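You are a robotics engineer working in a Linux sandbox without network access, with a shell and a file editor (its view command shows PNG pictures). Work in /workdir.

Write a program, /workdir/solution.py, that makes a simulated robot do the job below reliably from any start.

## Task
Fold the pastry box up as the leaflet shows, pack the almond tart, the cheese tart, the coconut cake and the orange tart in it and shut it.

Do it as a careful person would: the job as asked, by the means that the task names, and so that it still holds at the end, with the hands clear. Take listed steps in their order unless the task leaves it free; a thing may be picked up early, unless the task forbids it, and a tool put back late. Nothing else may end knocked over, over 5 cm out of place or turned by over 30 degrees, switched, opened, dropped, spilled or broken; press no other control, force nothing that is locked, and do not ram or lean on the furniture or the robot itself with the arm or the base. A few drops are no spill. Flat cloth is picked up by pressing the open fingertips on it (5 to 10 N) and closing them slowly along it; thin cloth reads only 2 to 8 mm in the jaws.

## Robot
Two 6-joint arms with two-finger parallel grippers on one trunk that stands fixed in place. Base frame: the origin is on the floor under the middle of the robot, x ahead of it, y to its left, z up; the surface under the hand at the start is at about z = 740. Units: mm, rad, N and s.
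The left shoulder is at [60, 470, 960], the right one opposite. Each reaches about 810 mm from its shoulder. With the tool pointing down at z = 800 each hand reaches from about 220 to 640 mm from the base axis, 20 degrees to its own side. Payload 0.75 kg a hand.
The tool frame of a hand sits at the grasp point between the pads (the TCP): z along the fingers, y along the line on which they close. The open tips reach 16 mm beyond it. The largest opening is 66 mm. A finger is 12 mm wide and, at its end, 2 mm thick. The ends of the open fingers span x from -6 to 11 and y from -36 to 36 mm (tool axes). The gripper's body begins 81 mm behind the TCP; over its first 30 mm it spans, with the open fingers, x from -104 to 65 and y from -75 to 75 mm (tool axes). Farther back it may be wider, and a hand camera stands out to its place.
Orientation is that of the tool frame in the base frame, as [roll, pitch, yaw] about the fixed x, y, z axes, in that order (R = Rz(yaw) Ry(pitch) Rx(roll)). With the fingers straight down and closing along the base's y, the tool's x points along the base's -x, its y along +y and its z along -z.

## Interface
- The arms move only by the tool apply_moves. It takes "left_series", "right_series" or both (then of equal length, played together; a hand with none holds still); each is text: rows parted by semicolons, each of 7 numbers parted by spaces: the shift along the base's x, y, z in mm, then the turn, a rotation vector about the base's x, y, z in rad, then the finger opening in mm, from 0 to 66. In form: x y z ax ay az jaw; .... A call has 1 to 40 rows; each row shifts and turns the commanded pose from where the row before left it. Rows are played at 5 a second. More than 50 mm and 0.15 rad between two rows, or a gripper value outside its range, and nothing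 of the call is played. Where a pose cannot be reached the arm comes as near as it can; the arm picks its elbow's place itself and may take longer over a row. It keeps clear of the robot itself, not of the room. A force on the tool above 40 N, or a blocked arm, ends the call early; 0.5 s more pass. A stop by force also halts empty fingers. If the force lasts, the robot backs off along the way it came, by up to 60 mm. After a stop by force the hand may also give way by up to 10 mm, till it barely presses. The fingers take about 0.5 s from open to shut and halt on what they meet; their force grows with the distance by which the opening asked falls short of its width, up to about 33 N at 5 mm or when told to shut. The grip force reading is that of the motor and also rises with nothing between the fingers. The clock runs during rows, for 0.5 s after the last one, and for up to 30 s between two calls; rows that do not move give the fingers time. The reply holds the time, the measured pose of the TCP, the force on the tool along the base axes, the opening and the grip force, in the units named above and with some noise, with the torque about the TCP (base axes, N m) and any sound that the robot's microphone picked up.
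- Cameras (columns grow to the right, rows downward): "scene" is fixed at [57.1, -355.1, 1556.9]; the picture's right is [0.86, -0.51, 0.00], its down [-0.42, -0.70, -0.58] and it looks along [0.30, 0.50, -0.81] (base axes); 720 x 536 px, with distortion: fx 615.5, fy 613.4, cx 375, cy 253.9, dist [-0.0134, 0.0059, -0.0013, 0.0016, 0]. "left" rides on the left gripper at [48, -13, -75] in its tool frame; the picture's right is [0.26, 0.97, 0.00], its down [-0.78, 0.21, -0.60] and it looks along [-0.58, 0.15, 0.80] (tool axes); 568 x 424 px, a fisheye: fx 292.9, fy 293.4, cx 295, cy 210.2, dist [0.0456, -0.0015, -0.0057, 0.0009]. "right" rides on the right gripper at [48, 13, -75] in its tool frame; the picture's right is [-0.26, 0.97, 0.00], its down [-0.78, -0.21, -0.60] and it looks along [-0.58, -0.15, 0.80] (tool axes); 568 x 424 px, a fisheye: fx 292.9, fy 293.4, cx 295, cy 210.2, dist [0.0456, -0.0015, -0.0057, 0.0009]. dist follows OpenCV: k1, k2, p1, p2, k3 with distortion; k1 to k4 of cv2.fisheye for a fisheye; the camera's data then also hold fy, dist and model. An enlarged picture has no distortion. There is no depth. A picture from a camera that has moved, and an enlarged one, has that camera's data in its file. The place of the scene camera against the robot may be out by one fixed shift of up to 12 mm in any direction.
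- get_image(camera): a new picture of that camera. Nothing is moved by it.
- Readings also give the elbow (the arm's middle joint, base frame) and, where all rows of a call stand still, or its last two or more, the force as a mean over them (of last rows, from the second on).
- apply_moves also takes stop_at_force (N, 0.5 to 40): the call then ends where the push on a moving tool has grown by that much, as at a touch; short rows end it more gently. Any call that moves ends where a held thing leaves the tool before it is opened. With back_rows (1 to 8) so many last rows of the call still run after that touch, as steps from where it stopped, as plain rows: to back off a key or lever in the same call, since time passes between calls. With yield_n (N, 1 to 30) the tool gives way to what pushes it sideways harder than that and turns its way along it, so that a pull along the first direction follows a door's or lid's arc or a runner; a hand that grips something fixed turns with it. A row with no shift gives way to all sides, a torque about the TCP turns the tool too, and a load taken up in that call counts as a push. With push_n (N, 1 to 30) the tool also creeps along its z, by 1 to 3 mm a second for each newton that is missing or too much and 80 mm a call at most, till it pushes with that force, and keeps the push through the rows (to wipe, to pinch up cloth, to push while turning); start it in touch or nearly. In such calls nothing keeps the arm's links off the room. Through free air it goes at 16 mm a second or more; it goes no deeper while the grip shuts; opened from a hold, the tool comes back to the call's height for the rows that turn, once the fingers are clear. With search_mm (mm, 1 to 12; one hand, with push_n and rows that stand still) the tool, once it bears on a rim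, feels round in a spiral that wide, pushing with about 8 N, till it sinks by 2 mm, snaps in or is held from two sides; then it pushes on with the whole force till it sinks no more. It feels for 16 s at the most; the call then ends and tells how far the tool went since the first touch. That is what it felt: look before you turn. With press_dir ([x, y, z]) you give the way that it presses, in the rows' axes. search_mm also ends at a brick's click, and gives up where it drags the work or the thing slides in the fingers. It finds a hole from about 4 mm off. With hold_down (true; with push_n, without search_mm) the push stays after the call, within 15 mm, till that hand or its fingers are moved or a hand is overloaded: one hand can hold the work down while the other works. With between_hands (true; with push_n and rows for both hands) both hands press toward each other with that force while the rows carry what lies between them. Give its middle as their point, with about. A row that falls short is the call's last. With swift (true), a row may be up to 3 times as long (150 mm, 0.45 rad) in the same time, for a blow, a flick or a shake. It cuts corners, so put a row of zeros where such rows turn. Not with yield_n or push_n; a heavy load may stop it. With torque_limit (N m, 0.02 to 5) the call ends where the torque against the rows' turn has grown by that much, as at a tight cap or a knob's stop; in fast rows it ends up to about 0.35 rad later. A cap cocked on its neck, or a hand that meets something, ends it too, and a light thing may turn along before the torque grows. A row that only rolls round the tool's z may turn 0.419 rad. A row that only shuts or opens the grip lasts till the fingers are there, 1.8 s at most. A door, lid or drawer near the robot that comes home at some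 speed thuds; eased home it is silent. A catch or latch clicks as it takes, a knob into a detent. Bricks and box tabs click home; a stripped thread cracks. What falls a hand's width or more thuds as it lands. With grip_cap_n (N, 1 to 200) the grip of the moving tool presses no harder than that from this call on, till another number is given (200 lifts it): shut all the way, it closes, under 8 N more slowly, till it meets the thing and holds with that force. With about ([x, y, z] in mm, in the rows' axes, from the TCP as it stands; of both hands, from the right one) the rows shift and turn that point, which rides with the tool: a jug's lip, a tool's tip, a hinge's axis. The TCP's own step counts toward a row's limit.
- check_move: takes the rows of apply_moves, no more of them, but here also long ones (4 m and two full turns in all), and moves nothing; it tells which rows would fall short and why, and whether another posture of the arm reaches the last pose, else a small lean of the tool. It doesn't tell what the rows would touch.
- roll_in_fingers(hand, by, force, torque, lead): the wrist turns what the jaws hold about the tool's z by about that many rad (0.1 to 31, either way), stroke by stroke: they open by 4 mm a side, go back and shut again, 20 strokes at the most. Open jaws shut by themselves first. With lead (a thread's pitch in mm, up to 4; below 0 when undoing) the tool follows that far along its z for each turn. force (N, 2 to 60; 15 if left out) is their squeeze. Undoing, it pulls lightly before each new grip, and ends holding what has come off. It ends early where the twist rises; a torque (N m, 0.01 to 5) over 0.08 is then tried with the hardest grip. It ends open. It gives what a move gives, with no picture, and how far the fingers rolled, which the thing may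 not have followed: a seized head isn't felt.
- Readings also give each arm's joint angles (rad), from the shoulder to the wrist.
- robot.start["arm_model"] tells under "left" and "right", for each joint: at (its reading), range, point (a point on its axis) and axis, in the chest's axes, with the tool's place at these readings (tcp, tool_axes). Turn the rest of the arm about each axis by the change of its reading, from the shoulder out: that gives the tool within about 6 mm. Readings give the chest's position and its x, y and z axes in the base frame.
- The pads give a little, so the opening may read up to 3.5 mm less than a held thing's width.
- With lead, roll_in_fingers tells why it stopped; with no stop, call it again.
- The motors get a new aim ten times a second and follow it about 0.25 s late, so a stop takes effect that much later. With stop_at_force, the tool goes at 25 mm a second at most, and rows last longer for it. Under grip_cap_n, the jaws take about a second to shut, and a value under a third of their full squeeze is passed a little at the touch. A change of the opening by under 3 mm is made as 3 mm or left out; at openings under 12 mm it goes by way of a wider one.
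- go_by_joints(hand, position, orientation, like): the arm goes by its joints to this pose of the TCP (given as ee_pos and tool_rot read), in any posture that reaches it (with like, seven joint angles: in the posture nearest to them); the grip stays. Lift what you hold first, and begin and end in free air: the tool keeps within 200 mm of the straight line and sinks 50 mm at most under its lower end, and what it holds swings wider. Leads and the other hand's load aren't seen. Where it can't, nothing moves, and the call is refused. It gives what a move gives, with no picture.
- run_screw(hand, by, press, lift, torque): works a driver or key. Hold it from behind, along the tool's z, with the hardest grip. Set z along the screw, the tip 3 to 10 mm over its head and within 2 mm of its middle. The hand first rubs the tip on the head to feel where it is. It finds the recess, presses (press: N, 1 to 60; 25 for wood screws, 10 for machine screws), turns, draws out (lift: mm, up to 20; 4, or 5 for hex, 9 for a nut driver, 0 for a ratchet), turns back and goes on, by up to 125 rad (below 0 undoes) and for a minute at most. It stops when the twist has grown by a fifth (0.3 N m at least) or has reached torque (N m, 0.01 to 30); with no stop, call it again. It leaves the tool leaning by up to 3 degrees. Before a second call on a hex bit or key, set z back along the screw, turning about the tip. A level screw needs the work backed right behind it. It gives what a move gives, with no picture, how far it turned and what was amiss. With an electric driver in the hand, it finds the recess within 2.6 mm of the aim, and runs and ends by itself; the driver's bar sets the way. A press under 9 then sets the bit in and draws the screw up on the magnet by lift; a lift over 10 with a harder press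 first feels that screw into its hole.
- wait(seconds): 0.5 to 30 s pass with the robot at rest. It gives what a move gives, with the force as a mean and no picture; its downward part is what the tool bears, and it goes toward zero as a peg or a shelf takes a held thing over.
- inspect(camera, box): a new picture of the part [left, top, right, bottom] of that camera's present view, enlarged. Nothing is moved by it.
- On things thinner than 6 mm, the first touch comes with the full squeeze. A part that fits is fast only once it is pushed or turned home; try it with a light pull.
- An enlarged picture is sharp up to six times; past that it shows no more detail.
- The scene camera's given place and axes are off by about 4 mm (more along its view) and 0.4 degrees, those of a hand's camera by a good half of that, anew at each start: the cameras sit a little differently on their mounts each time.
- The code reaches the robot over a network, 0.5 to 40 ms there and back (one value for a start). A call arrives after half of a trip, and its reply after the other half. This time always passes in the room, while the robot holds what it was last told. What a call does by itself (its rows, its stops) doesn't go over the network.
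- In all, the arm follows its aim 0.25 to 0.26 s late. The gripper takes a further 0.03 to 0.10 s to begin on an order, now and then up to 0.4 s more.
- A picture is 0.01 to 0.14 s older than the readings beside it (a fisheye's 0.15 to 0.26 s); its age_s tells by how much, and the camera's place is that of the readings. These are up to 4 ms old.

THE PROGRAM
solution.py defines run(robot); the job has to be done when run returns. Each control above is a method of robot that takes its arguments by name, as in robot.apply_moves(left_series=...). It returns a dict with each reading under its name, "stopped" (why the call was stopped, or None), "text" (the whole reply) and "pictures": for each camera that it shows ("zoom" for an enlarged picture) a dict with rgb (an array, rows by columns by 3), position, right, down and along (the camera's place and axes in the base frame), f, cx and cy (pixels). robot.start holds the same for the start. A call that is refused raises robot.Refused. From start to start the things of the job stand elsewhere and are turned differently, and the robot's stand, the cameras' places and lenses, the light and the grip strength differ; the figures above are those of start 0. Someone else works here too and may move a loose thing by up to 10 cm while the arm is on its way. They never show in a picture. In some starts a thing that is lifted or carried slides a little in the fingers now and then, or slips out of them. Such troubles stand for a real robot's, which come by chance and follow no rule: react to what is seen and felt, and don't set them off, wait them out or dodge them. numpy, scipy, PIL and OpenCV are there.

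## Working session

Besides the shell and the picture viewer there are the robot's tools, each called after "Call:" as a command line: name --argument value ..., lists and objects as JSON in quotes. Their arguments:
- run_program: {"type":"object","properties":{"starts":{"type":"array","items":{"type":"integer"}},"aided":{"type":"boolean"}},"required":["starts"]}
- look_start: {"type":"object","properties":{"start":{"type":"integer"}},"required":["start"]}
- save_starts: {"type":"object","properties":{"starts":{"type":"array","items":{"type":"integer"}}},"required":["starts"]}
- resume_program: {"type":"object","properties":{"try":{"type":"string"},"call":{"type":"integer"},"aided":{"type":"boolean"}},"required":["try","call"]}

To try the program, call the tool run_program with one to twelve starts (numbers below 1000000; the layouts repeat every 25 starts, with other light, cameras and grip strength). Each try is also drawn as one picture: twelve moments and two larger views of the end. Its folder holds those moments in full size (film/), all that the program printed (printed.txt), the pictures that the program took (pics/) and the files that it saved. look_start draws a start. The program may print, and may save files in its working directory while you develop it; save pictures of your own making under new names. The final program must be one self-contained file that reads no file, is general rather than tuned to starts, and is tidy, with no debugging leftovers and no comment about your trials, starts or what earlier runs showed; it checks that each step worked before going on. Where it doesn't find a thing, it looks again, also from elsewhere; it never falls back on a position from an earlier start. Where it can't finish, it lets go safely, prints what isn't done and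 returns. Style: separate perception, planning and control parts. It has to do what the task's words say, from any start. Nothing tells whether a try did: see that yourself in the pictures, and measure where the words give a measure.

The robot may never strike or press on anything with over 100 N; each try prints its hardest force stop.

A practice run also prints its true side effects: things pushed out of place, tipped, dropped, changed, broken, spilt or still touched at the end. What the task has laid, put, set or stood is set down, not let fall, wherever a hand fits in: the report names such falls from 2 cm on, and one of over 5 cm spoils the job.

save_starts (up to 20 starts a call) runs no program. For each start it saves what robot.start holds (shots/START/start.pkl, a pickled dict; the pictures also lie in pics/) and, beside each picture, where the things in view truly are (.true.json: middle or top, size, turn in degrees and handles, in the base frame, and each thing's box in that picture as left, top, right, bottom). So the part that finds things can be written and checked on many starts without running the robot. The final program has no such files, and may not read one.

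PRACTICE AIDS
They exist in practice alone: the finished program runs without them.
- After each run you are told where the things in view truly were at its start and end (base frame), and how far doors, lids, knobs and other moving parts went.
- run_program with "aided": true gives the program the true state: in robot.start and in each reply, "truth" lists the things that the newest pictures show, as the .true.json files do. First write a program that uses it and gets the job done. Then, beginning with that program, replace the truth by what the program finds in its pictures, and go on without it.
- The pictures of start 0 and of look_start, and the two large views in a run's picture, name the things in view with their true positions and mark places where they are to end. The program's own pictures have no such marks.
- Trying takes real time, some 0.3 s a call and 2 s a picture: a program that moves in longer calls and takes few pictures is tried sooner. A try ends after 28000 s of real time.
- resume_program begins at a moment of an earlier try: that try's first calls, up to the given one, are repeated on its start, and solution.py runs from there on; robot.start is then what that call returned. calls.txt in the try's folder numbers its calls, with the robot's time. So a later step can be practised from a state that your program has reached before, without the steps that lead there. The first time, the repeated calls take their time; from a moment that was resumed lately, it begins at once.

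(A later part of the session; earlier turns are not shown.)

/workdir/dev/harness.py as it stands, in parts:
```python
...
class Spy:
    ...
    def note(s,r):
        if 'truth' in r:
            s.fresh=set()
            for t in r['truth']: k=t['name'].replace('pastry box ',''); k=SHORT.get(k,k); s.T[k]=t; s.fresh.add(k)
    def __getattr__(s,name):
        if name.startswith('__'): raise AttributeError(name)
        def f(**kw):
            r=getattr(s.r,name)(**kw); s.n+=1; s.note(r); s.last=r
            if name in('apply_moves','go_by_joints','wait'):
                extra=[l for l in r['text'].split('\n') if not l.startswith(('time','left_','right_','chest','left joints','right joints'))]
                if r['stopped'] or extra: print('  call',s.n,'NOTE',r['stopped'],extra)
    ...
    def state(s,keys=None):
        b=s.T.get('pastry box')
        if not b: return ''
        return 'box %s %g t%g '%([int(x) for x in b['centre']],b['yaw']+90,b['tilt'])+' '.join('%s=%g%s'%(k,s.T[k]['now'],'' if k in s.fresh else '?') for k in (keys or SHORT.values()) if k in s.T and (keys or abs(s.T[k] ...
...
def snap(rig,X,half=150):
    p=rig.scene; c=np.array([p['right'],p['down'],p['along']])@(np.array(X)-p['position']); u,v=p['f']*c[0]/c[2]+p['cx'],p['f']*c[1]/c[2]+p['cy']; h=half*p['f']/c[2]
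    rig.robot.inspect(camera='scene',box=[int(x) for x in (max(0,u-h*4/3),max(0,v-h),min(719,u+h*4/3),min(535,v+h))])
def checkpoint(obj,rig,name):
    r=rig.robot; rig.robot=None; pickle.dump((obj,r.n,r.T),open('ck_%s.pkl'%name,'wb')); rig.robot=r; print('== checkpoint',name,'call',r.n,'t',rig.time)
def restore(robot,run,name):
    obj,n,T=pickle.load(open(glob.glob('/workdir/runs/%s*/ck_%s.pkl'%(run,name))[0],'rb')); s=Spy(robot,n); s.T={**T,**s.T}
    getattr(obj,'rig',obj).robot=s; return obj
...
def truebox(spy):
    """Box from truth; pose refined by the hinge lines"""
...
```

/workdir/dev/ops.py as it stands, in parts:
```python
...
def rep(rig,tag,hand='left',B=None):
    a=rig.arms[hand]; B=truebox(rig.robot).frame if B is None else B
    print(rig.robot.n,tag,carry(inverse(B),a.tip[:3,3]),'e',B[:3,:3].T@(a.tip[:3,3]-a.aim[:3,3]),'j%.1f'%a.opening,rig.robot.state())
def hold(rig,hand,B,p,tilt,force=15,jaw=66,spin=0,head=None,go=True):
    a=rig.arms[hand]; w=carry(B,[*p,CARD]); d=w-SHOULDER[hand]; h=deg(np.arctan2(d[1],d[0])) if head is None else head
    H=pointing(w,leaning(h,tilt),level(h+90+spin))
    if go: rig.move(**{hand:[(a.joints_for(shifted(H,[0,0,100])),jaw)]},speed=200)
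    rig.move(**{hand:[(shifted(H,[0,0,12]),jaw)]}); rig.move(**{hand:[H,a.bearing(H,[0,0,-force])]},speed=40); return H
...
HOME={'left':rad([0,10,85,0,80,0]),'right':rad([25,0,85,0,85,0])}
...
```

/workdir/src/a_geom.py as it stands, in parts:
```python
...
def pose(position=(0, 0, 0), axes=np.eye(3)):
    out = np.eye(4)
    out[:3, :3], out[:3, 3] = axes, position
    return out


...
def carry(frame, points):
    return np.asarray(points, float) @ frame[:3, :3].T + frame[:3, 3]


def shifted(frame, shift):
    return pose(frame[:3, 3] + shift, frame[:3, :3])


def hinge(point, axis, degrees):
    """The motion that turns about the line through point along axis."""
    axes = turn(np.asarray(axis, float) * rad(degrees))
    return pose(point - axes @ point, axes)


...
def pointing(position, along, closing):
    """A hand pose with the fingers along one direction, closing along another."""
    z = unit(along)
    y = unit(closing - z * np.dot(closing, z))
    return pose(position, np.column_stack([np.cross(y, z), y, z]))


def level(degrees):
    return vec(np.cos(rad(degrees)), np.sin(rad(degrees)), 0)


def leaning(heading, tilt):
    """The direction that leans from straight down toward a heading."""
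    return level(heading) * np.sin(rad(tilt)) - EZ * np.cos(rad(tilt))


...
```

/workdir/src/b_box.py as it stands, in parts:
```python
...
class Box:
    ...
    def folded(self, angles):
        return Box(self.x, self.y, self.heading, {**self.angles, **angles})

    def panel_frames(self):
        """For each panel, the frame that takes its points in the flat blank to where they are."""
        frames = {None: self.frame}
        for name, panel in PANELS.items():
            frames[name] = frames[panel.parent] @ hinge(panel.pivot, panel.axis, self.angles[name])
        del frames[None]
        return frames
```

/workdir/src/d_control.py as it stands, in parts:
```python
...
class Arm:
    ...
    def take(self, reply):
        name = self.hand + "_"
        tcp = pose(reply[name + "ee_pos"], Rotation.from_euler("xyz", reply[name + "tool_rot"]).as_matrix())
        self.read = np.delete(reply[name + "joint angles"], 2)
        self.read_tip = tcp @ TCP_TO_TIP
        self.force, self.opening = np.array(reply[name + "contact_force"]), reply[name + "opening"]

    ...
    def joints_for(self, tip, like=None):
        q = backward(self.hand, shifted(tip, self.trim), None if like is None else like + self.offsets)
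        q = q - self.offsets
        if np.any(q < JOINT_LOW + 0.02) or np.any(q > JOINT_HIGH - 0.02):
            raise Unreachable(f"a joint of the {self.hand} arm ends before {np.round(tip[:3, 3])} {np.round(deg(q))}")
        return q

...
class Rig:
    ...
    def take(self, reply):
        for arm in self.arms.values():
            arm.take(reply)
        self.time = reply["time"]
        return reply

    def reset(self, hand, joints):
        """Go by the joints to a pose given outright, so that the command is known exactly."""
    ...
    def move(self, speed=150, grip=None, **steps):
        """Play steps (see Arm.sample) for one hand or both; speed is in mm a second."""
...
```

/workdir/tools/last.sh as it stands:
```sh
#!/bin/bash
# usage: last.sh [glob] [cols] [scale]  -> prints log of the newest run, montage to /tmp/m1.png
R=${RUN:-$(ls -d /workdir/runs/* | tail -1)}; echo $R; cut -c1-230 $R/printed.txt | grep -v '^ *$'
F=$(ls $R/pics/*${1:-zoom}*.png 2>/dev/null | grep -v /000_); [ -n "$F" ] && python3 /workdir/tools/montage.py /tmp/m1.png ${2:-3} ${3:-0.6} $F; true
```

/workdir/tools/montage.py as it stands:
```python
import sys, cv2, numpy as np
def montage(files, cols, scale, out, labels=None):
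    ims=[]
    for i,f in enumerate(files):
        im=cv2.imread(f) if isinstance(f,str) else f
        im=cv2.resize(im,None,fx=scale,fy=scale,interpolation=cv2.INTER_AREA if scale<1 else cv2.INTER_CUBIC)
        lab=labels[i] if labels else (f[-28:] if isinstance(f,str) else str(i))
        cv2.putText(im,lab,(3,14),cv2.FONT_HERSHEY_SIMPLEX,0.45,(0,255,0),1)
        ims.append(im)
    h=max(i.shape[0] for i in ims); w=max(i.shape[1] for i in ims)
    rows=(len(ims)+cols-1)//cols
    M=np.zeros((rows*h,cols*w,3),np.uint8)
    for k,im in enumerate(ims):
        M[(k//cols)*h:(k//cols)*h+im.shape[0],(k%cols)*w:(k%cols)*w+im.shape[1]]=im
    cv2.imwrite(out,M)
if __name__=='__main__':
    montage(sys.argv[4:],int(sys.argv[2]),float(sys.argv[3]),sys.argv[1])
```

View /tmp/m1.png

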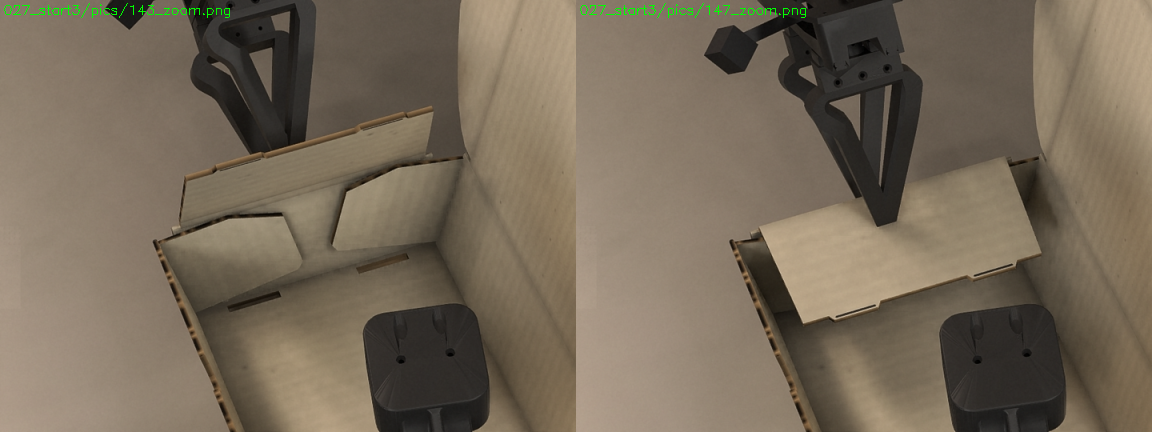

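```bash
cd /workdir
cat > solution.py <<'E'
import sys; sys.path.insert(0,'/workdir/dev')
from ops import *
@guarded
def run(robot):
    rig=restore(robot,'026','b'); L,R=rig.arms['left'],rig.arms['right']
    b=truebox(rig.robot); B=b.frame; O=Box(0,0,0); X=-6
    def pts(o,t,h,y=207):
        fr=O.folded({'left outer':o,'left top':t/2,'left inner':t/2}).panel_frames()
        return carry(fr['left outer'],[X,OUTER_Y+h,0])-EZ*TABLE, carry(fr['left inner'],[X,y,0])-EZ*TABLE
    def lead(p,tilt,jaw): return B@pointing(p,leaning(-90,tilt),EY)@pose([0,jaw/2,0]),jaw
    def both(a,p): return lead(p,deg(np.arctan2(p[2]-a[2],a[1]-p[1])),np.linalg.norm(a-p))
    def flat(a,p): return lead(p,0,a[1]-p[1])
    rig.move(left=[shifted(L.aim,B[:3,:3]@vec(0,35,75))])
    p=pts(44,21,36)[1]
    rig.move(left=[lead(p+[0,50,45],50,60),lead(p+[0,22,0],50,60)])
    dq=np.zeros(6)
    def go(step,tag,n=1):
        H,j=step; q=L.joints_for(H,L.goal)
        for i in range(n):
            rig.move(left=[(q+dq,j)],speed=100,grip=200); dq[:]+=0.7*(q-L.read)*[1,0,0,1,0,1]
            print(rig.robot.n,tag,'miss',B[:3,:3].T@(L.tip[:3,3]-H[:3,3]),'dq',deg(dq),'j%.1f/%.1f'%(L.opening,j),'F',L.force.round(),rig.robot.state(['F','B','LF','LB','Lo','Lt','Li']))
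    go(lead(pts(58,33,36)[1],50,60),'s0')
    go(lead(pts(74,51,36)[1],50,60),'s1')
    go(both(*pts(81,62,47)),'s2')
    go(both(*pts(84,76,47)),'s3')
    snap(rig,carry(B,[0,100,40]),110)
    go(both(*pts(86,90,47)),'s4')
    go(both(*pts(87,103,47)),'s5')
    go(both(*pts(87,116,47)),'s6')
    snap(rig,carry(B,[0,100,40]),110)
    go(flat(*pts(88,130,61,205)),'s7')
    go(flat(*pts(88,145,61,203)),'s8')
    snap(rig,carry(B,[0,100,40]),110)
    checkpoint(rig,rig,'a')
    go(flat(*pts(89,160,61,202)),'s9')
    go(flat(*pts(90,170,61,202)),'s10')
    go(flat(*pts(90,180,61,202)),'s11',2)
    snap(rig,carry(B,[0,100,40]),110)
    checkpoint(rig,rig,'b')
E
```

```text
(no output)
```

Call:
resume_program --try "026_start3" --call 101 --aided true

```text
start 3: the program ran to its end; ended at 256 s after 13 calls; force stops 1, the hardest at 40 N; side effects: pastry box left side is still touched; pastry box left inner is still touched; picture: runs/028_start3/film.png
truly, at the start (base frame, mm): pastry box middle [356.0, 138.0, 741.0], turned -75.0 degrees; almond tart middle [341.0, -297.0, 755.0], turned 82.0 degrees; pastry box inside top [360.0, 139.0, 743.0], turned -75.0 degrees; cheese tart middle [430.0, -310.0, 755.0], turned 122.0 degrees; coconut cake middle [355.0, -198.0, 755.0], turned 162.0 degrees; orange tart middle [444.0, -211.0, 755.0], turned -158.0 degrees; small baking tray middle [392.0, -254.0, 745.0], turned -8.0 degrees; red staff t-shirt middle [438.0, -487.0, 784.0], its own corners (two of the hem, then the upper outer ends) [[429.0, -393.0, 744.0], [457.0, -497.0, 742.0], [308.0, -406.0, 752.0], [497.0, -417.0, 741.0]], the middle of its top edge [405.0, -598.0, 745.0], 12% lying open; pastry box right front ear middle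 [293.0, -3.0, 741.0], turned to -0.0 degrees (shut 90.0, open 0.0); pastry box front wall middle [262.0, 113.0, 741.0], turned to 0.0 degrees (shut 90.0, open 0.0); pastry box right outer wall middle [387.0, 18.0, 741.0], turned to 0.0 degrees (shut 90.0, open 0.0); pastry box right wall top middle [396.0, -15.0, 741.0], turned to 0.0 degrees (shut 90.0, open 0.0); pastry box right inner wall middle [404.0, -47.0, 741.0], turned to 0.0 degrees (shut 90.0, open 0.0); pastry box right back ear middle [479.0, 46.0, 741.0], turned to 0.0 degrees (shut 90.0, open 0.0); pastry box left front ear middle [233.0, 229.0, 741.0], turned to -0.0 degrees (shut 90.0, open 0.0); pastry box back wall middle [450.0, 162.0, 741.0], turned to -0.0 degrees (shut 90.0, open 0.0)
truly, at the end (base frame, mm): pastry box middle [377.0, 274.0, 741.0], turned -103.0 degrees; almond tart middle [341.0, -297.0, 755.0], turned 82.0 degrees; pastry box inside top [381.0, 273.0, 743.0], turned -103.0 degrees; cheese tart middle [430.0, -310.0, 755.0], turned 122.0 degrees; coconut cake middle [355.0, -198.0, 755.0], turned 162.0 degrees; orange tart middle [444.0, -211.0, 755.0], turned -158.0 degrees; pastry box left inner wall middle [392.0, 335.0, 797.0], turned to 96.2 degrees (shut 90.0, open 0.0); pastry box left wall top middle [398.0, 363.0, 806.0], turned to 17.3 degrees (shut 90.0, open 0.0); pastry box right outer wall middle [349.0, 153.0, 742.0], turned to -0.0 degrees (shut 90.0, open 0.0); pastry box right wall top middle [341.0, 120.0, 742.0], turned to 0.3 degrees (shut 90.0, open 0.0); pastry box left outer wall middle [399.0, 364.0, 772.0], turned to 90.4 degrees (shut 90.0, open 0.0); pastry box left back ear middle [442.0, 350.0, 778.0], turned to 91.6 degrees (shut 90.0,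 open 0.0); pastry box left front ear middle [356.0, 369.0, 776.0], turned to 93.3 degrees (shut 90.0, open 0.0); pastry box right inner wall middle [333.0, 88.0, 742.0], turned to 0.2 degrees (shut 90.0, open 0.0); pastry box right front ear middle [279.0, 174.0, 770.0], turned to -1.4 degrees (shut 90.0, open 0.0); pastry box right back ear middle [424.0, 140.0, 769.0], turned to -3.7 degrees (shut 90.0, open 0.0)
truly, parts that move: pastry box right front ear turns from 90 (shut) to 0 (open) degrees: -0 at the start, -1.4 to -0 on the way, -1.4 at the end; pastry box front wall turns from 90 (shut) to 0 (open) degrees: 0 at the start, 0 to 79.3 on the way, 79.3 at the end; pastry box right outer wall turns from 90 (shut) to 0 (open) degrees: 0 at the start, 0 to 0.2 on the way, -0 at the end; pastry box right wall top turns from 90 (shut) to 0 (open) degrees: 0 at the start, 0 to 0.3 on the way, 0.3 at the end; pastry box right inner wall turns from 90 (shut) to 0 (open) degrees: 0 at the start, 0 to 0.2 on the way, 0.2 at the end; pastry box right back ear turns from 90 (shut) to 0 (open) degrees: 0 at the start, -3.7 to 0 on the way, -3.7 at the end; pastry box left front ear turns from 90 (shut) to 0 (open) degrees: -0 at the start, -0 to 110.3 on the way, 93.3 at the end; pastry box back wall turns from 90 (shut) to 0 (open) degrees: -0 at the start, -0 to -0 on the way, -0 at the end
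```

```bash
cd /workdir; tools/last.sh '1[4-9]?_zoom' 2 0.8
```

```text
/workdir/runs/028_start3
104 s0 miss [0.3 3.8 0.7] dq [ 0.2  0.   0.   0.4  0.  -0.2] j59.5/60.0 F [11.  5. -7.] box [377, 274, 742] -13 t0 F=79.3? B=74.7? LF=88.6 LB=92.4 Lo=61.2 Lt=15.3 Li=8.2
105 s1 miss [ 1.1 -0.6  2.5] dq [ 0.2  0.   0.   0.3  0.  -0.3] j59.5/60.0 F [10.  4. -6.] box [377, 274, 742] -13 t0 F=79.3? B=74.7? LF=88.6 LB=92.4 Lo=84.4 Lt=18.4 Li=9.9
106 s2 miss [0.5 0.9 2.7] dq [ 0.2  0.   0.   0.2  0.  -0.5] j62.5/61.9 F [1. 2. 5.] box [377, 274, 741] -13 t0 F=79.3? B=74.7? LF=92.2 LB=93.8 Lo=90.8 Lt=24.8 Li=14
107 s3 miss [0.2 0.  2.7] dq [ 0.3  0.   0.  -0.1  0.  -0. ] j59.8/59.1 F [10.  2. -3.] box [377, 274, 741] -13 t0 F=79.3? B=74.7? LF=106.4 LB=100.2 Lo=93.1 Lt=36.6 Li=19.1
109 s4 miss [0.1 0.7 4.1] dq [ 0.5  0.   0.  -0.1  0.   0.1] j56.9/55.9 F [ 9.  1. -2.] box [377, 274, 741] -13 t0 F=79.3? B=74.7? LF=110.3 LB=102.1 Lo=93.7 Lt=39.6 Li=33.9
110 s5 miss [0.4 1.3 4.4] dq [0.6 0.  0.  0.1 0.  0.3] j53.5/52.6 F [8. 1. 2.] box [377, 274, 741] -13 t0 F=79.3? B=74.7? LF=106.7 LB=99.4 Lo=93.1 Lt=32.6 Li=59.8
111 s6 miss [ 2.7 -1.6  5.6] dq [ 0.5  0.   0.  -0.   0.   0.2] j50.2/49.1 F [-8.  5. 11.] box [377, 274, 741] -13 t0 F=79.3? B=74.7? LF=98.1 LB=94.6 Lo=91.7 Lt=21.7 Li=84.5
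113 s7 miss [ 3.3 -4.2 11.3] dq [ 0.1  0.   0.  -0.2  0.   0.4] j44.9/42.9 F [ 0.  0. 29.] box [377, 274, 741] -13 t0 F=79.3? B=74.7? LF=94.5 LB=92.6 Lo=91.1 Lt=16.7 Li=96
  call 114 NOTE stopped in row 2 (left hand): the force on the tool passed its limit at 40 N (the readings are from after the stop); the commanded pose is now the measured one ['stops so far: 1, the hardest at 40 N', 'stopped in r
Traceback (most recent call last):
  File "/workdir/dev/harness.py", line 45, in run
    try: f(robot)
         ~^^^^^^^
  File "solution.py", line 32, in run
    go(flat(*pts(88,145,61,203)),'s8')
    ~~^^^^^^^^^^^^^^^^^^^^^^^^^^^^^^^^
  File "solution.py", line 20, in go
    rig.move(left=[(q+dq,j)],speed=100,grip=200); dq[:]+=0.7*(q-L.read)*[1,0,0,1,0,1]
    ~~~~~~~~^^^^^^^^^^^^^^^^^^^^^^^^^^^^^^^^^^^^
  File "/workdir/dev/harness.py", line 67, in _logged
    try: return _move(self,*a,**k)
                ~~~~~^^^^^^^^^^^^^
  File "/workdir/src/d_control.py", line 130, in move
    raise Failed(f"a move ended early: {reply['stopped']}")
harness.Failed: a move ended early: stopped in row 2 (left hand): the force on the tool passed its limit at 40 N (the readings are from after the stop); the commanded pose is now the measured one
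```

View /tmp/m1.png

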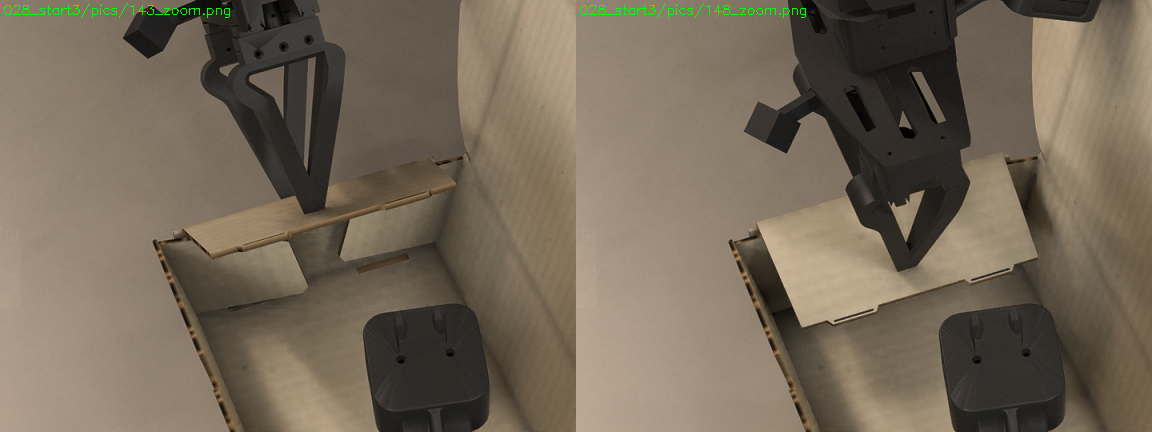

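```bash
cd /workdir
python3 - <<'E'
import pickle,sys
sys.path.insert(0,'dev')
from harness import *
import __main__
o,n,T=pickle.load(open('runs/026_start3/ck_b.pkl','rb'))
for k in ('LF','LB','F','Lo','Lt','Li'): print(T[k])
E
```

```text
{'name': 'pastry box left front ear', 'centre': [356.0, 371.0, 777.0], 'handles': [[381.0, 366.0, 777.0]], 'moves': 'turns', 'axis': [0.18, -0.04, -0.98], 'pivot': [327.0, 378.0, 773.0], 'now': 88.6, 'shut_open': [90.0, 0.0]}
{'name': 'pastry box left back ear', 'centre': [443.0, 349.0, 779.0], 'handles': [[419.0, 354.0, 783.0]], 'moves': 'turns', 'axis': [0.29, -0.07, 0.95], 'pivot': [472.0, 344.0, 772.0], 'now': 92.4, 'shut_open': [90.0, 0.0]}
{'name': 'pastry box front wall', 'centre': [309.0, 290.0, 772.0], 'moves': 'turns', 'axis': [0.23, 0.97, 0.0], 'pivot': [313.0, 289.0, 742.0], 'now': 83.3, 'shut_open': [90.0, 0.0]}
{'name': 'pastry box left outer wall', 'centre': [404.0, 386.0, 764.0], 'moves': 'turns', 'axis': [0.97, -0.23, 0.0], 'pivot': [399.0, 364.0, 742.0], 'now': 44.3, 'shut_open': [90.0, 0.0]}
{'name': 'pastry box left wall top', 'centre': [409.0, 409.0, 788.0], 'moves': 'turns', 'axis': [0.97, -0.23, 0.0], 'pivot': [409.0, 407.0, 785.0], 'now': 13.4, 'shut_open': [90.0, 0.0]}
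{'name': 'pastry box left inner wall', 'centre': [412.0, 422.0, 818.0], 'handles': [[414.0, 432.0, 838.0]], 'moves': 'turns', 'axis': [0.97, -0.23, 0.0], 'pivot': [409.0, 410.0, 791.0], 'now': 7.3, 'shut_open': [90.0, 0.0]}
```

```bash
cd /workdir; python3 - <<'E'
s=open('dev/harness.py').read()
s=s.replace("s.fresh.add(k)\n","""s.fresh.add(k)
            for w,e in (('F',-1),('B',1)):
                for k in ('L'+w,'R'+w):
                    if k in s.fresh and w not in s.fresh and w in s.T and 'pastry box' in s.T:
                        a=np.array(s.T[k]['axis']); a=a*np.sign(a[2])
                        if a[2]>.3: s.T[w]={**s.T[w],'now':round(deg(np.arctan2(a[2],e*a@level(s.T['pastry box']['yaw']+90))))}
""",1)
open('dev/harness.py','w').write(s)
s=open('solution.py').read()
i=s.index("    go(lead(pts(58")
s=s[:i]+'''    go(lead(pts(58,33,36)[1],50,60),'s0')
    for o,t,y,tilt in ((70,51,204,50),(74,65,202,50),(76,80,201,45),(76,95,201,35),(76,105,201,25),(77,112,201,15),(79,118,201,5),(81,124,201,0),(83,130,201,0),(85,137,201,0),(86,145,201,0)):
        go(lead(pts(o,t,36,y)[1],tilt,60),(o,t))
        if t in (95,118,130,145): snap(rig,carry(B,[0,100,40]),110); checkpoint(rig,rig,str(t))
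'''
open('solution.py','w').write(s)
E
```

```text
(no output)
```

Call:
resume_program --try "026_start3" --call 101 --aided true

```text
start 3: the program ran to its end; ended at 256 s after 16 calls; force stops 1, the hardest at 43 N; side effects: pastry box left inner is still touched; picture: runs/029_start3/film.png
truly, at the start (base frame, mm): pastry box middle [356.0, 138.0, 741.0], turned -75.0 degrees; almond tart middle [341.0, -297.0, 755.0], turned 82.0 degrees; pastry box inside top [360.0, 139.0, 743.0], turned -75.0 degrees; cheese tart middle [430.0, -310.0, 755.0], turned 122.0 degrees; coconut cake middle [355.0, -198.0, 755.0], turned 162.0 degrees; orange tart middle [444.0, -211.0, 755.0], turned -158.0 degrees; small baking tray middle [392.0, -254.0, 745.0], turned -8.0 degrees; red staff t-shirt middle [438.0, -487.0, 784.0], its own corners (two of the hem, then the upper outer ends) [[429.0, -393.0, 744.0], [457.0, -497.0, 742.0], [308.0, -406.0, 752.0], [497.0, -417.0, 741.0]], the middle of its top edge [405.0, -598.0, 745.0], 12% lying open; pastry box right front ear middle [293.0, -3.0, 741.0], turned to -0.0 degrees (shut 90.0, open 0.0); pastry box front wall middle [262.0, 113.0, 741.0], turned to 0.0 degrees (shut 90.0, open 0.0); pastry box right outer wall middle [387.0, 18.0, 741.0], turned to 0.0 degrees (shut 90.0, open 0.0); pastry box right wall top middle [396.0, -15.0, 741.0], turned to 0.0 degrees (shut 90.0, open 0.0); pastry box right inner wall middle [404.0, -47.0, 741.0], turned to 0.0 degrees (shut 90.0, open 0.0); pastry box right back ear middle [479.0, 46.0, 741.0], turned to 0.0 degrees (shut 90.0, open 0.0); pastry box left front ear middle [233.0, 229.0, 741.0], turned to -0.0 degrees (shut 90.0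, open 0.0); pastry box back wall middle [450.0, 162.0, 741.0], turned to -0.0 degrees (shut 90.0, open 0.0)
truly, at the end (base frame, mm): pastry box middle [378.0, 273.0, 741.0], turned -103.0 degrees; almond tart middle [341.0, -297.0, 755.0], turned 82.0 degrees; pastry box inside top [381.0, 272.0, 743.0], turned -103.0 degrees; cheese tart middle [430.0, -310.0, 755.0], turned 122.0 degrees; coconut cake middle [355.0, -198.0, 755.0], turned 162.0 degrees; orange tart middle [444.0, -211.0, 755.0], turned -158.0 degrees; pastry box left wall top middle [399.0, 361.0, 806.0], turned to 22.7 degrees (shut 90.0, open 0.0); pastry box right outer wall middle [349.0, 153.0, 741.0], turned to -0.0 degrees (shut 90.0, open 0.0); pastry box right wall top middle [341.0, 120.0, 742.0], turned to 0.3 degrees (shut 90.0, open 0.0); pastry box left inner wall middle [392.0, 334.0, 796.0], turned to 91.2 degrees (shut 90.0, open 0.0); pastry box left outer wall middle [399.0, 363.0, 772.0], turned to 91.3 degrees (shut 90.0, open 0.0); pastry box left front ear middle [356.0, 368.0, 776.0], turned to 95.6 degrees (shut 90.0, open 0.0); pastry box left back ear middle [442.0, 348.0, 778.0], turned to 93.7 degrees (shut 90.0, open 0.0); pastry box right inner wall middle [333.0, 87.0, 742.0], turned to 0.2 degrees (shut 90.0, open 0.0); pastry box right front ear middle [279.0, 174.0, 770.0], turned to -1.4 degrees (shut 90.0, open 0.0); pastry box right back ear middle [424.0, 139.0, 769.0], turned to -3.7 degrees (shut 90.0, open 0.0)
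truly, parts that move: pastry box right front ear turns from 90 (shut) to 0 (open) degrees: -0 at the start, -1.4 to -0 on the way, -1.4 at the end; pastry box front wall turns from 90 (shut) to 0 (open) degrees: 0 at the start, 0 to 79.3 on the way, 79.3 at the end; pastry box right outer wall turns from 90 (shut) to 0 (open) degrees: 0 at the start, 0 to 0.2 on the way, -0 at the end; pastry box right wall top turns from 90 (shut) to 0 (open) degrees: 0 at the start, 0 to 0.3 on the way, 0.3 at the end; pastry box right inner wall turns from 90 (shut) to 0 (open) degrees: 0 at the start, 0 to 0.2 on the way, 0.2 at the end; pastry box right back ear turns from 90 (shut) to 0 (open) degrees: 0 at the start, -3.7 to 0 on the way, -3.7 at the end; pastry box left front ear turns from 90 (shut) to 0 (open) degrees: -0 at the start, -0 to 99 on the way, 95.6 at the end; pastry box back wall turns from 90 (shut) to 0 (open) degrees: -0 at the start, -0 to -0 on the way, -0 at the end
```

```bash
cd /workdir; tools/last.sh '1[4-9]?_zoom' 2 0.8
```

```text
/workdir/runs/029_start3
104 s0 miss [0.3 3.8 0.7] dq [ 0.2  0.   0.   0.4  0.  -0.2] j59.5/60.0 F [11.  5. -7.] box [377, 274, 742] -13 t0 F=79? B=73? LF=88.6 LB=92.4 Lo=61.2 Lt=15.3 Li=8.2
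105 (70, 51) miss [ 1.3 -1.   2.5] dq [ 0.2  0.   0.   0.2  0.  -0.4] j59.5/60.0 F [10.  4. -6.] box [377, 274, 742] -13 t0 F=79? B=73? LF=88.6 LB=92.4 Lo=81 Lt=17.7 Li=9.5
106 (74, 65) miss [-0.4  0.2  2.1] dq [ 0.2  0.   0.   0.1  0.  -0.4] j59.7/60.0 F [2. 2. 6.] box [377, 274, 741] -13 t0 F=79? B=73? LF=89.4 LB=92.4 Lo=89.2 Lt=19.4 Li=10.5
107 (76, 80) miss [0.1 0.9 3.4] dq [ 0.3  0.   0.   0.2  0.  -0.1] j60.0/60.0 F [ 9.  3. -3.] box [377, 274, 741] -13 t0 F=79? B=73? LF=94.1 LB=95 Lo=91.1 Lt=28.8 Li=16
108 (76, 95) miss [ 0.5 -2.8  4.2] dq [0.1 0.  0.  0.  0.  0. ] j60.1/60.0 F [ 8.  1. -1.] box [377, 274, 741] -13 t0 F=79? B=73? LF=97.5 LB=99.1 Lo=91.6 Lt=44.2 Li=20.9
== checkpoint 95 call 109 t 247.8
110 (76, 105) miss [ 0.2 -3.   5.3] dq [-0.2  0.   0.  -0.2  0.   0. ] j60.3/60.0 F [ 8. -1.  1.] box [377, 274, 741] -13 t0 F=79? B=73? LF=96.4 LB=97.9 Lo=91.4 Lt=40.3 Li=39.3
111 (77, 112) miss [ 0.4 -0.8  5.5] dq [-0.2  0.   0.  -0.2  0.   0. ] j60.1/60.0 F [ 8. -1.  3.] box [377, 274, 741] -13 t0 F=79? B=73? LF=91.9 LB=94.9 Lo=90.3 Lt=35.9 Li=57.4
112 (79, 118) miss [0.5 0.2 6.2] dq [-0.2  0.   0.  -0.1  0.   0.1] j59.8/60.0 F [ 5. -1.  5.] box [377, 274, 741] -13 t0 F=79? B=73? LF=99 LB=95.8 Lo=91.9 Lt=27.3 Li=75.8
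== checkpoint 118 call 113 t 252.9
114 (81, 124) miss [1.2 1.7 8.3] dq [-0.   0.   0.  -0.1  0.   1.1] j59.2/60.0 F [-13.   7.  18.] box [377, 274, 741] -13 t0 F=79? B=74? LF=97.5 LB=94.3 Lo=91.6 Lt=22.8 Li=87.3
115 (83, 130) miss [ 1.2  2.1 12.3] dq [0.1 0.  0.  0.1 0.  2. ] j58.5/60.0 F [-6.  6. 32.] box [377, 274, 741] -13 t0 F=79? B=74? LF=97.1 LB=94 Lo=91.6 Lt=22 Li=91.2
== checkpoint 130 call 116 t 254.8
  call 117 NOTE stopped in row 1 (left hand): the force on the tool passed its limit at 43 N (the readings are from after the stop); the commanded pose is now the measured one ['stops so far: 1, the hardest at 43 N', 'stopped in r
Traceback (most recent call last):
  File "/workdir/dev/harness.py", line 50, in run
    try: f(robot)
         ~^^^^^^^
  File "solution.py", line 24, in run
    go(lead(pts(o,t,36,y)[1],tilt,60),(o,t))
    ~~^^^^^^^^^^^^^^^^^^^^^^^^^^^^^^^^^^^^^^
  File "solution.py", line 20, in go
    rig.move(left=[(q+dq,j)],speed=100,grip=200); dq[:]+=0.7*(q-L.read)*[1,0,0,1,0,1]
    ~~~~~~~~^^^^^^^^^^^^^^^^^^^^^^^^^^^^^^^^^^^^
  File "/workdir/dev/harness.py", line 72, in _logged
    try: return _move(self,*a,**k)
                ~~~~~^^^^^^^^^^^^^
  File "/workdir/src/d_control.py", line 130, in move
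    raise Failed(f"a move ended early: {reply['stopped']}")
harness.Failed: a move ended early: stopped in row 1 (left hand): the force on the tool passed its limit at 43 N (the readings are from after the stop); the commanded pose is now the measured one
```

```bash
cd /workdir; for r in 021 022 023; do echo == $r; grep -v '^ *$' runs/${r}_start3/printed.txt | cut -c1-170; done
```

```text
== 021
26 over [ 49.4 116.8  29.1] e [3.2 1.7 3.4] j3.3 box [281, 308, 742] -26 t0 B=140.1 LB=-23.5
29 back [ 61.5 121.   30.9] e [2.8 1.3 2.5] j1.9 box [283, 307, 752] -27 t5 B=90.1 LF=1.9 LB=5.1 Lo=2.1 Lt=2.6
30 moved [ 62.7 120.9  30.1] e [-1.5  0.9  1.7] j1.9 box [362, 289, 749] -22 t4 B=88 LF=2.1 LB=5 Lo=2.3 Lt=1.5
31 free [ 60.1 176.6  73. ] e [-1.2  2.2  1.5] j40.0 box [363, 289, 741] -22 t0 B=83.1 LB=4.4
38 prise [-89.   93.6  52. ] e [-0.1  2.5 -0.4] j64.2 box [362, 285, 742] -22 t0 B=83.1? LF=54.6 LB=4.4 RB=-3.7
== checkpoint a call 41 t 99.1
[ -44.    13.   155.3   69.6   52.9 -114. ]
44 fork [-95.9 108.9  23.2] e [-0.4  3.1  1.1] j64.0 box [363, 284, 742] -22 t0 B=83.1? LF=23.3 LB=4.4? RB=-3.7
45 grip [-94.1 120.9  25.5] e [2.4 1.1 3.4] j6.3 box [363, 272, 742] -20 t0 B=83.1? LF=41 LB=4.4? RB=-3.7
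46 over [-59.1 125.9  28.9] e [-0.6  3.6  2.7] j3.4 box [372, 273, 742] -20 t0 F=139.8 B=83.1? LF=-22.8 LB=4.3 RB=-3.7?
49 back [-62.3 130.2  29.4] e [-0.1  2.1 -0.1] j1.9 box [375, 278, 756] -13 t6 F=87.5 B=83.1? LF=10.8 LB=4.3 RB=-3.7? Lo=2.6 Lt=1.8
50 free [-52.1 182.9  74.7] e [0.6 1.7 0.3] j40.0 box [377, 279, 741] -12 t0 F=87.5? B=83.1? LF=3.3 LB=4.2 RB=-3.7?
== checkpoint b call 51 t 135.8
== 022
54 hold [  -7.6 -126.3    3.1] e [ 6.4 27.4 49.3] j66.0 box [377, 277, 742] -13 t0 F=81.3 B=83.1? LF=3.3 RF=-1.5 LB=4.2? RB=-3.7
56 push [ 75.3 139.8  16.2] e [-0.4  2.   0.2] j0.0 box [377, 276, 742] -13 t0 F=81.3? B=83.1? LF=3.3? RF=-1.5 LB=11.8 RB=-3.7
57 push [ 49.5 136.7  16.3] e [0.2 0.7 0.3] j0.0 box [377, 276, 742] -13 t0 F=81.3? B=83.1? LF=3.3? RF=-1.5 LB=32.5 RB=-3.7
58 push [ 29.6 125.4  15.9] e [ 0.5  3.8 -0.1] j0.0 box [377, 276, 742] -13 t0 F=81.3? B=83.1? LF=3.3 RF=-1.5 LB=53.6 RB=-3.7
59 push [21.4 94.8 17.3] e [1.6 4.  1.3] j0.0 box [377, 276, 742] -13 t0 F=81.3? B=83.1? LF=3.3 RF=-1.5 LB=92.1 RB=-3.7
60 push [25.7 71.2 16.4] e [-1.3  2.8  0.4] j0.0 box [377, 276, 742] -13 t0 F=81.3? B=78.7 LF=3.3 RF=-1.5 LB=122.1 RB=-3.7
Traceback (most recent call last):
  File "/workdir/dev/harness.py", line 45, in run
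    try: f(robot)
         ~^^^^^^^
  File "solution.py", line 12, in run
    rig.move(left=[p],speed=100); rep(rig,'push')
    ~~~~~~~~^^^^^^^^^^^^^^^^^^^^
  File "/workdir/dev/harness.py", line 67, in _logged
    try: return _move(self,*a,**k)
                ~~~~~^^^^^^^^^^^^^
  File "/workdir/src/d_control.py", line 120, in move
    samples = {hand: self.arms[hand].sample(way, speed) for hand, way in steps.items()}
                     ~~~~~~~~~~~~~~~~~~~~~~^^^^^^^^^^^^
  File "/workdir/src/d_control.py", line 72, in sample
    last, new = path[-1], self.joints_for(blend(here, target, (k + 1) / count), path[-1])
                          ~~~~~~~~~~~~~~~^^^^^^^^^^^^^^^^^^^^^^^^^^^^^^^^^^^^^^^^^^^^^^^^
  File "/workdir/src/d_control.py", line 39, in joints_for
    raise Unreachable(f"a joint of the {self.hand} arm ends before {np.round(tip[:3, 3])} {np.round(deg(q))}")
harness.Unreachable: a joint of the left arm ends before [429. 319. 756.] [ 24.  22. 133. 228.   3. -38.]
== 023
54 hold [  -7.3 -125.6    3. ] e [ 6.7 27.6 49.2] j66.0 box [377, 276, 742] -13 t0 F=81.4 B=83.1? LF=3.3 RF=-1.5 LB=4.2? RB=-3.7
[[ -7.4  45.   90.6  40.2  68.8  48.7]
 [ -8.7  41.2  99.1  41.9  65.   45.7]
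 [ -7.7  36.2 109.1  45.6  57.4  45.4]
 [  1.9  24.  130.8  73.4  28.3  55.6]
 [ 16.5  20.6 135.5 110.6   7.8  58.5]
 [ 24.4  21.8 132.7  48.4  -4.4 141.3]]
56 push [ 75.2 139.4  16.1] e [-1.   2.2  0.1] j0.0 box [377, 276, 742] -13 t0 F=81.3? B=83.1? LF=3.3? RF=-1.5 LB=11.9 RB=-3.7
57 push [ 50.2 136.2  15.5] e [ 0.3  0.9 -0.5] j0.0 box [377, 276, 742] -13 t0 F=81.3? B=83.1? LF=3.3? RF=-1.5 LB=32.4 RB=-3.7
58 push [ 30.1 125.1  15.4] e [ 0.6  3.9 -0.6] j0.0 box [377, 276, 742] -13 t0 F=81.3? B=83.1? LF=3.3 RF=-1.5 LB=53.5 RB=-3.7
59 push [21.7 93.7 17.1] e [1.4 3.3 1.1] j0.0 box [377, 276, 742] -13 t0 F=81.3? B=83.1? LF=3.3 RF=-1.5 LB=93.8 RB=-3.7
60 push [26.4 71.5 16.5] e [-1.   3.6  0.5] j0.0 box [377, 276, 742] -13 t0 F=81.3? B=78.4 LF=3.3 RF=-1.5 LB=122.1 RB=-3.7
61 push [43.6 53.6 18.2] e [2.7 0.3 2.2] j0.0 box [377, 276, 742] -13 t0 F=81.3 B=74.9 LF=3.3? RF=-1.5 LB=153.9 RB=-3.7
63 held [44.5 53.6 18.2] e [ 3.6 -0.1  2.2] j0.0 box [377, 275, 742] -13 t0 F=81.3 B=74.7 LF=3.3? RF=-1.5 LB=155.1 RB=-3.7
64 free [-22.  139.3 118.2] e [-1.  -0.2  0.4] j0.0 box [377, 275, 742] -13 t0 F=81.3? B=74.7? LF=3.3 RF=-1.5 LB=92.5 RB=-3.7
67 grip [-69.6 123.   38.9] e [-2.2 -1.2  0.4] j1.9 box [377, 275, 741] -13 t0 F=81.3? B=74.7? LF=3.8 RF=-4.3 LB=92.5 RB=-3.7
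68 50 [-45.7 111.2  40.6] e [-1.  -1.1  0.5] j1.9 box [378, 274, 742] -13 t0 F=81.3? B=74.7? LF=49.7 RF=-4.4 LB=92.5 RB=-3.7
69 100 [-38.   84.5  42.5] e [-1.  -0.5  1.9] j1.9 box [378, 274, 742] -13 t0 F=86 B=74.7? LF=98.8 RF=-4.4 LB=92.5 RB=-3.7
70 125 [-43.4  70.9  41.4] e [-1.  -0.5  1.2] j1.9 box [378, 274, 742] -13 t0 F=85.6 B=74.7? LF=124 RF=-4.1 LB=92.5 RB=-3.7
71 150 [-54.   60.8  40.3] e [-0.8 -0.4  0.8] j1.9 box [378, 274, 742] -13 t0 F=85.5 B=74.7? LF=148.5 RF=-3.9 LB=92.5 RB=-3.7
72 held [-54.6  60.9  40.6] e [-1.5 -0.6  1.1] j1.9 box [377, 274, 742] -13 t0 F=85 B=74.7? LF=148.9 RF=-3.7 LB=92.5 RB=-3.7
73 free [-43.4  90.6 120.8] e [-1.4 -0.3  0.3] j25.1 box [377, 274, 742] -13 t0 F=83.3 B=74.7? LF=88.6 RF=-2.5 LB=92.5 RB=-3.7
77 prise [  0.9 149.5  58.1] e [-2.1  6.6  1. ] j64.0 box [377, 274, 742] -13 t0 F=83.3? B=74.7? LF=88.6 RF=-2 LB=92.5 RB=-3.7 Lo=15.2 Lt=25.3 Li=19.5
78 free [ -0.  208.5  62.4] e [-0.5  0.8  0.5] j63.6 box [377, 274, 742] -13 t0 F=83.3? B=74.7? LF=88.6 RF=-1.8 LB=92.4 RB=-3.7 Lt=7.9 Li=5.6
== checkpoint a call 79 t 211.5
```

```bash
cd /workdir; cat > solution.py <<'E'
import sys; sys.path.insert(0,'/workdir/dev')
from ops import *
@guarded
def run(robot):
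    rig=restore(robot,'021','b'); L,R=rig.arms['left'],rig.arms['right']
    b=truebox(rig.robot); B=b.frame
    hold(rig,'right',B,(0,-185),30,18)
    B=truebox(rig.robot).frame; P=PANELS['front']
    def at(t,tilt): return B@pointing(carry(hinge(P.pivot,P.axis,t),[-WALL_X-50,22,-1.5]),leaning(0,tilt),EY)@pose([4,0,0])
    rig.move(left=[shifted(L.aim,[0,0,80])]); rig.reset('left',HOME['left'])
    rig.move(left=[(L.joints_for(shifted(at(60,25),[0,0,90])),0),at(60,25)])
    for t,tilt in ((85,25),(105,25),(125,20),(138,15),(145,15)):
        rig.move(left=[at(t,tilt)],speed=80); rep(rig,t)
    for t in (150,156,162,168,174):
        rig.move(left=[at(t,15)],speed=40); rep(rig,t); print(L.force)
        if np.linalg.norm(L.force)>24: break
    snap(rig,carry(B,[-40,0,20]),150)
    for i in range(3): rig.take(rig.robot.wait(seconds=4)); rep(rig,'wait')
    rig.move(left=[at(t,25) for t in (140,120,105)],speed=80); rig.move(left=[at(90,25),at(70,25)],speed=20); rep(rig,'free')
    rig.move(left=[shifted(L.aim,[0,0,100])]); rep(rig,'free')
    snap(rig,carry(B,[-40,0,20]),150); rep(rig,'free')
    checkpoint(rig,rig,'a')
E
```

```text
(no output)
```

Call:
resume_program --try "021_start3" --call 51 --aided true

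```text
start 3: the program ran to its end; ended at 179 s after 21 calls; force stops 0; side effects: pastry box right inner is still touched; picture: runs/030_start3/film.png
truly, at the start (base frame, mm): pastry box middle [356.0, 138.0, 741.0], turned -75.0 degrees; almond tart middle [341.0, -297.0, 755.0], turned 82.0 degrees; pastry box inside top [360.0, 139.0, 743.0], turned -75.0 degrees; cheese tart middle [430.0, -310.0, 755.0], turned 122.0 degrees; coconut cake middle [355.0, -198.0, 755.0], turned 162.0 degrees; orange tart middle [444.0, -211.0, 755.0], turned -158.0 degrees; small baking tray middle [392.0, -254.0, 745.0], turned -8.0 degrees; red staff t-shirt middle [438.0, -487.0, 784.0], its own corners (two of the hem, then the upper outer ends) [[429.0, -393.0, 744.0], [457.0, -497.0, 742.0], [308.0, -406.0, 752.0], [497.0, -417.0, 741.0]], the middle of its top edge [405.0, -598.0, 745.0], 12% lying open; pastry box right front ear middle [293.0, -3.0, 741.0], turned to -0.0 degrees (shut 90.0, open 0.0); pastry box front wall middle [262.0, 113.0, 741.0], turned to 0.0 degrees (shut 90.0, open 0.0); pastry box right outer wall middle [387.0, 18.0, 741.0], turned to 0.0 degrees (shut 90.0, open 0.0); pastry box right wall top middle [396.0, -15.0, 741.0], turned to 0.0 degrees (shut 90.0, open 0.0); pastry box right inner wall middle [404.0, -47.0, 741.0], turned to 0.0 degrees (shut 90.0, open 0.0); pastry box right back ear middle [479.0, 46.0, 741.0], turned to 0.0 degrees (shut 90.0, open 0.0); pastry box left front ear middle [233.0, 229.0, 741.0], turned to -0.0 degrees (shut 90.0, open 0.0); pastry box back wall middle [450.0, 162.0, 741.0], turned to -0.0 degrees (shut 90.0, open 0.0)
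truly, at the end (base frame, mm): pastry box middle [380.0, 274.0, 742.0], turned -104.0 degrees; almond tart middle [341.0, -297.0, 755.0], turned 82.0 degrees; pastry box inside top [384.0, 273.0, 743.0], turned -104.0 degrees; cheese tart middle [430.0, -310.0, 755.0], turned 122.0 degrees; coconut cake middle [355.0, -198.0, 755.0], turned 162.0 degrees; orange tart middle [444.0, -211.0, 755.0], turned -158.0 degrees; pastry box right inner wall middle [335.0, 88.0, 741.0], turned to 0.2 degrees (shut 90.0, open 0.0); pastry box right wall top middle [343.0, 121.0, 741.0], turned to -0.2 degrees (shut 90.0, open 0.0); pastry box right outer wall middle [351.0, 153.0, 742.0], turned to 0.0 degrees (shut 90.0, open 0.0); pastry box right front ear middle [281.0, 175.0, 770.0], turned to -11.2 degrees (shut 90.0, open 0.0); pastry box right back ear middle [425.0, 140.0, 770.0], turned to -3.7 degrees (shut 90.0, open 0.0); pastry box front wall middle [314.0, 290.0, 772.0], turned to 87.5 degrees (shut 90.0, open 0.0); pastry box right lid wing middle [447.0, 150.0, 866.0], turned to -1.1 degrees (shut 90.0, open 0.0); pastry box left front ear middle [341.0, 407.0, 771.0], turned to -3.1 degrees (shut 90.0, open 0.0); pastry box lid middle [471.0, 252.0, 865.0], turned to 0.2 degrees (shut 90.0, open 0.0); pastry box back wall middle [451.0, 257.0, 771.0], turned to 77.7 degrees (shut 90.0, open 0.0)
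truly, parts that move: pastry box right front ear turns from 90 (shut) to 0 (open) degrees: -0 at the start, -24.3 to -0 on the way, -11.2 at the end; pastry box front wall turns from 90 (shut) to 0 (open) degrees: 0 at the start, 0 to 146.6 on the way, 87.5 at the end; pastry box right outer wall turns from 90 (shut) to 0 (open) degrees: 0 at the start, 0 to 0.2 on the way, 0 at the end; pastry box right wall top turns from 90 (shut) to 0 (open) degrees: 0 at the start, -0.2 to 0 on the way, -0.2 at the end; pastry box right inner wall turns from 90 (shut) to 0 (open) degrees: 0 at the start, -0.1 to 0.2 on the way, 0.2 at the end; pastry box right back ear turns from 90 (shut) to 0 (open) degrees: 0 at the start, -3.7 to 0 on the way, -3.7 at the end; pastry box left front ear turns from 90 (shut) to 0 (open) degrees: -0 at the start, -25.3 to 3.3 on the way, -3.1 at the end; pastry box back wall turns from 90 (shut) to 0 (open) degrees: -0 at the start, -0 to 77.7 on the way, 77.7 at the end
```

```bash
cd /workdir; tools/last.sh 'zoom' 3 0.7
```

```text
/workdir/runs/030_start3
59 85 [-78.8  21.7  48. ] e [-1.2 -0.7 -1.3] j0.0 box [377, 276, 742] -13 t0 F=84.8 B=77.7 LF=3.3 LB=4.2? RB=-3.7
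60 105 [-61.  22.  49.] e [-0.8 -0.5  0.2] j0.0 box [377, 276, 742] -13 t0 F=104.9 B=77.7 LF=3.3 LB=4.2? RB=-3.7
61 125 [-44.9  23.   42.2] e [-0.6  0.4 -0.5] j0.0 box [377, 276, 742] -13 t0 F=124.6 B=77.7 LB=4.2? RB=-3.7
62 138 [-36.9  23.1  36.1] e [-1.1  0.3  0.1] j0.0 box [377, 275, 741] -13 t0 F=136.3 B=77.7 RF=-1.6 LB=4.2 RB=-3.7
63 145 [-33.9  23.   32.8] e [-0.3  0.1  1.3] j0.0 box [379, 275, 741] -13 t0 F=140.6 B=77.7 LF=-5.4 RF=-5.3 LB=4.2 RB=-3.7
64 150 [-31.9  22.9  30.9] e [-0.3 -0.   3. ] j0.0 box [379, 274, 741] -13 t0 F=143.6 B=77.7 LF=-12.2 RF=-11.5 LB=4.2 RB=-3.7
[-14.4   7.8  19.4]
66 wait [-30.3  22.8  28.9] e [ 1.2 -0.2  1. ] j0.0 box [379, 274, 741] -13 t0 F=146.5 B=77.7 LF=-24.7 RF=-23.3 LB=4.2 RB=-3.7
67 wait [-30.5  22.7  28.9] e [ 1.7 -0.3  1. ] j0.0 box [380, 274, 741] -14 t0 F=146.6 B=77.7 LF=-25.1 RF=-24 LB=4.2 RB=-3.7
68 wait [-30.7  22.8  28.6] e [ 1.7 -0.4  0.7] j0.0 box [380, 274, 741] -14 t0 F=146.6 B=77.7 LF=-25.3 RF=-24.3 LB=4.2 RB=-3.7
70 free [-93.9  21.2  46.1] e [ 0.3 -0.5  0.4] j0.0 box [380, 274, 741] -14 t0 F=87.5 B=77.7 LF=-3.1 RF=-11.2 LB=4.2? RB=-3.7
71 free [-94.7  19.8 146.8] e [-0.4 -1.9  1.1] j0.0 box [380, 274, 742] -14 t0 F=87.5 B=77.7 LF=-3.1 RF=-11.2 LB=4.2? RB=-3.7
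72 free [-94.7  19.8 146.8] e [-0.4 -1.9  1.1] j0.0 box [380, 274, 742] -14 t0 F=87.5 B=77.7 LF=-3.1 RF=-11.2 LB=4.2? RB=-3.7
== checkpoint a call 72 t 178.6
```

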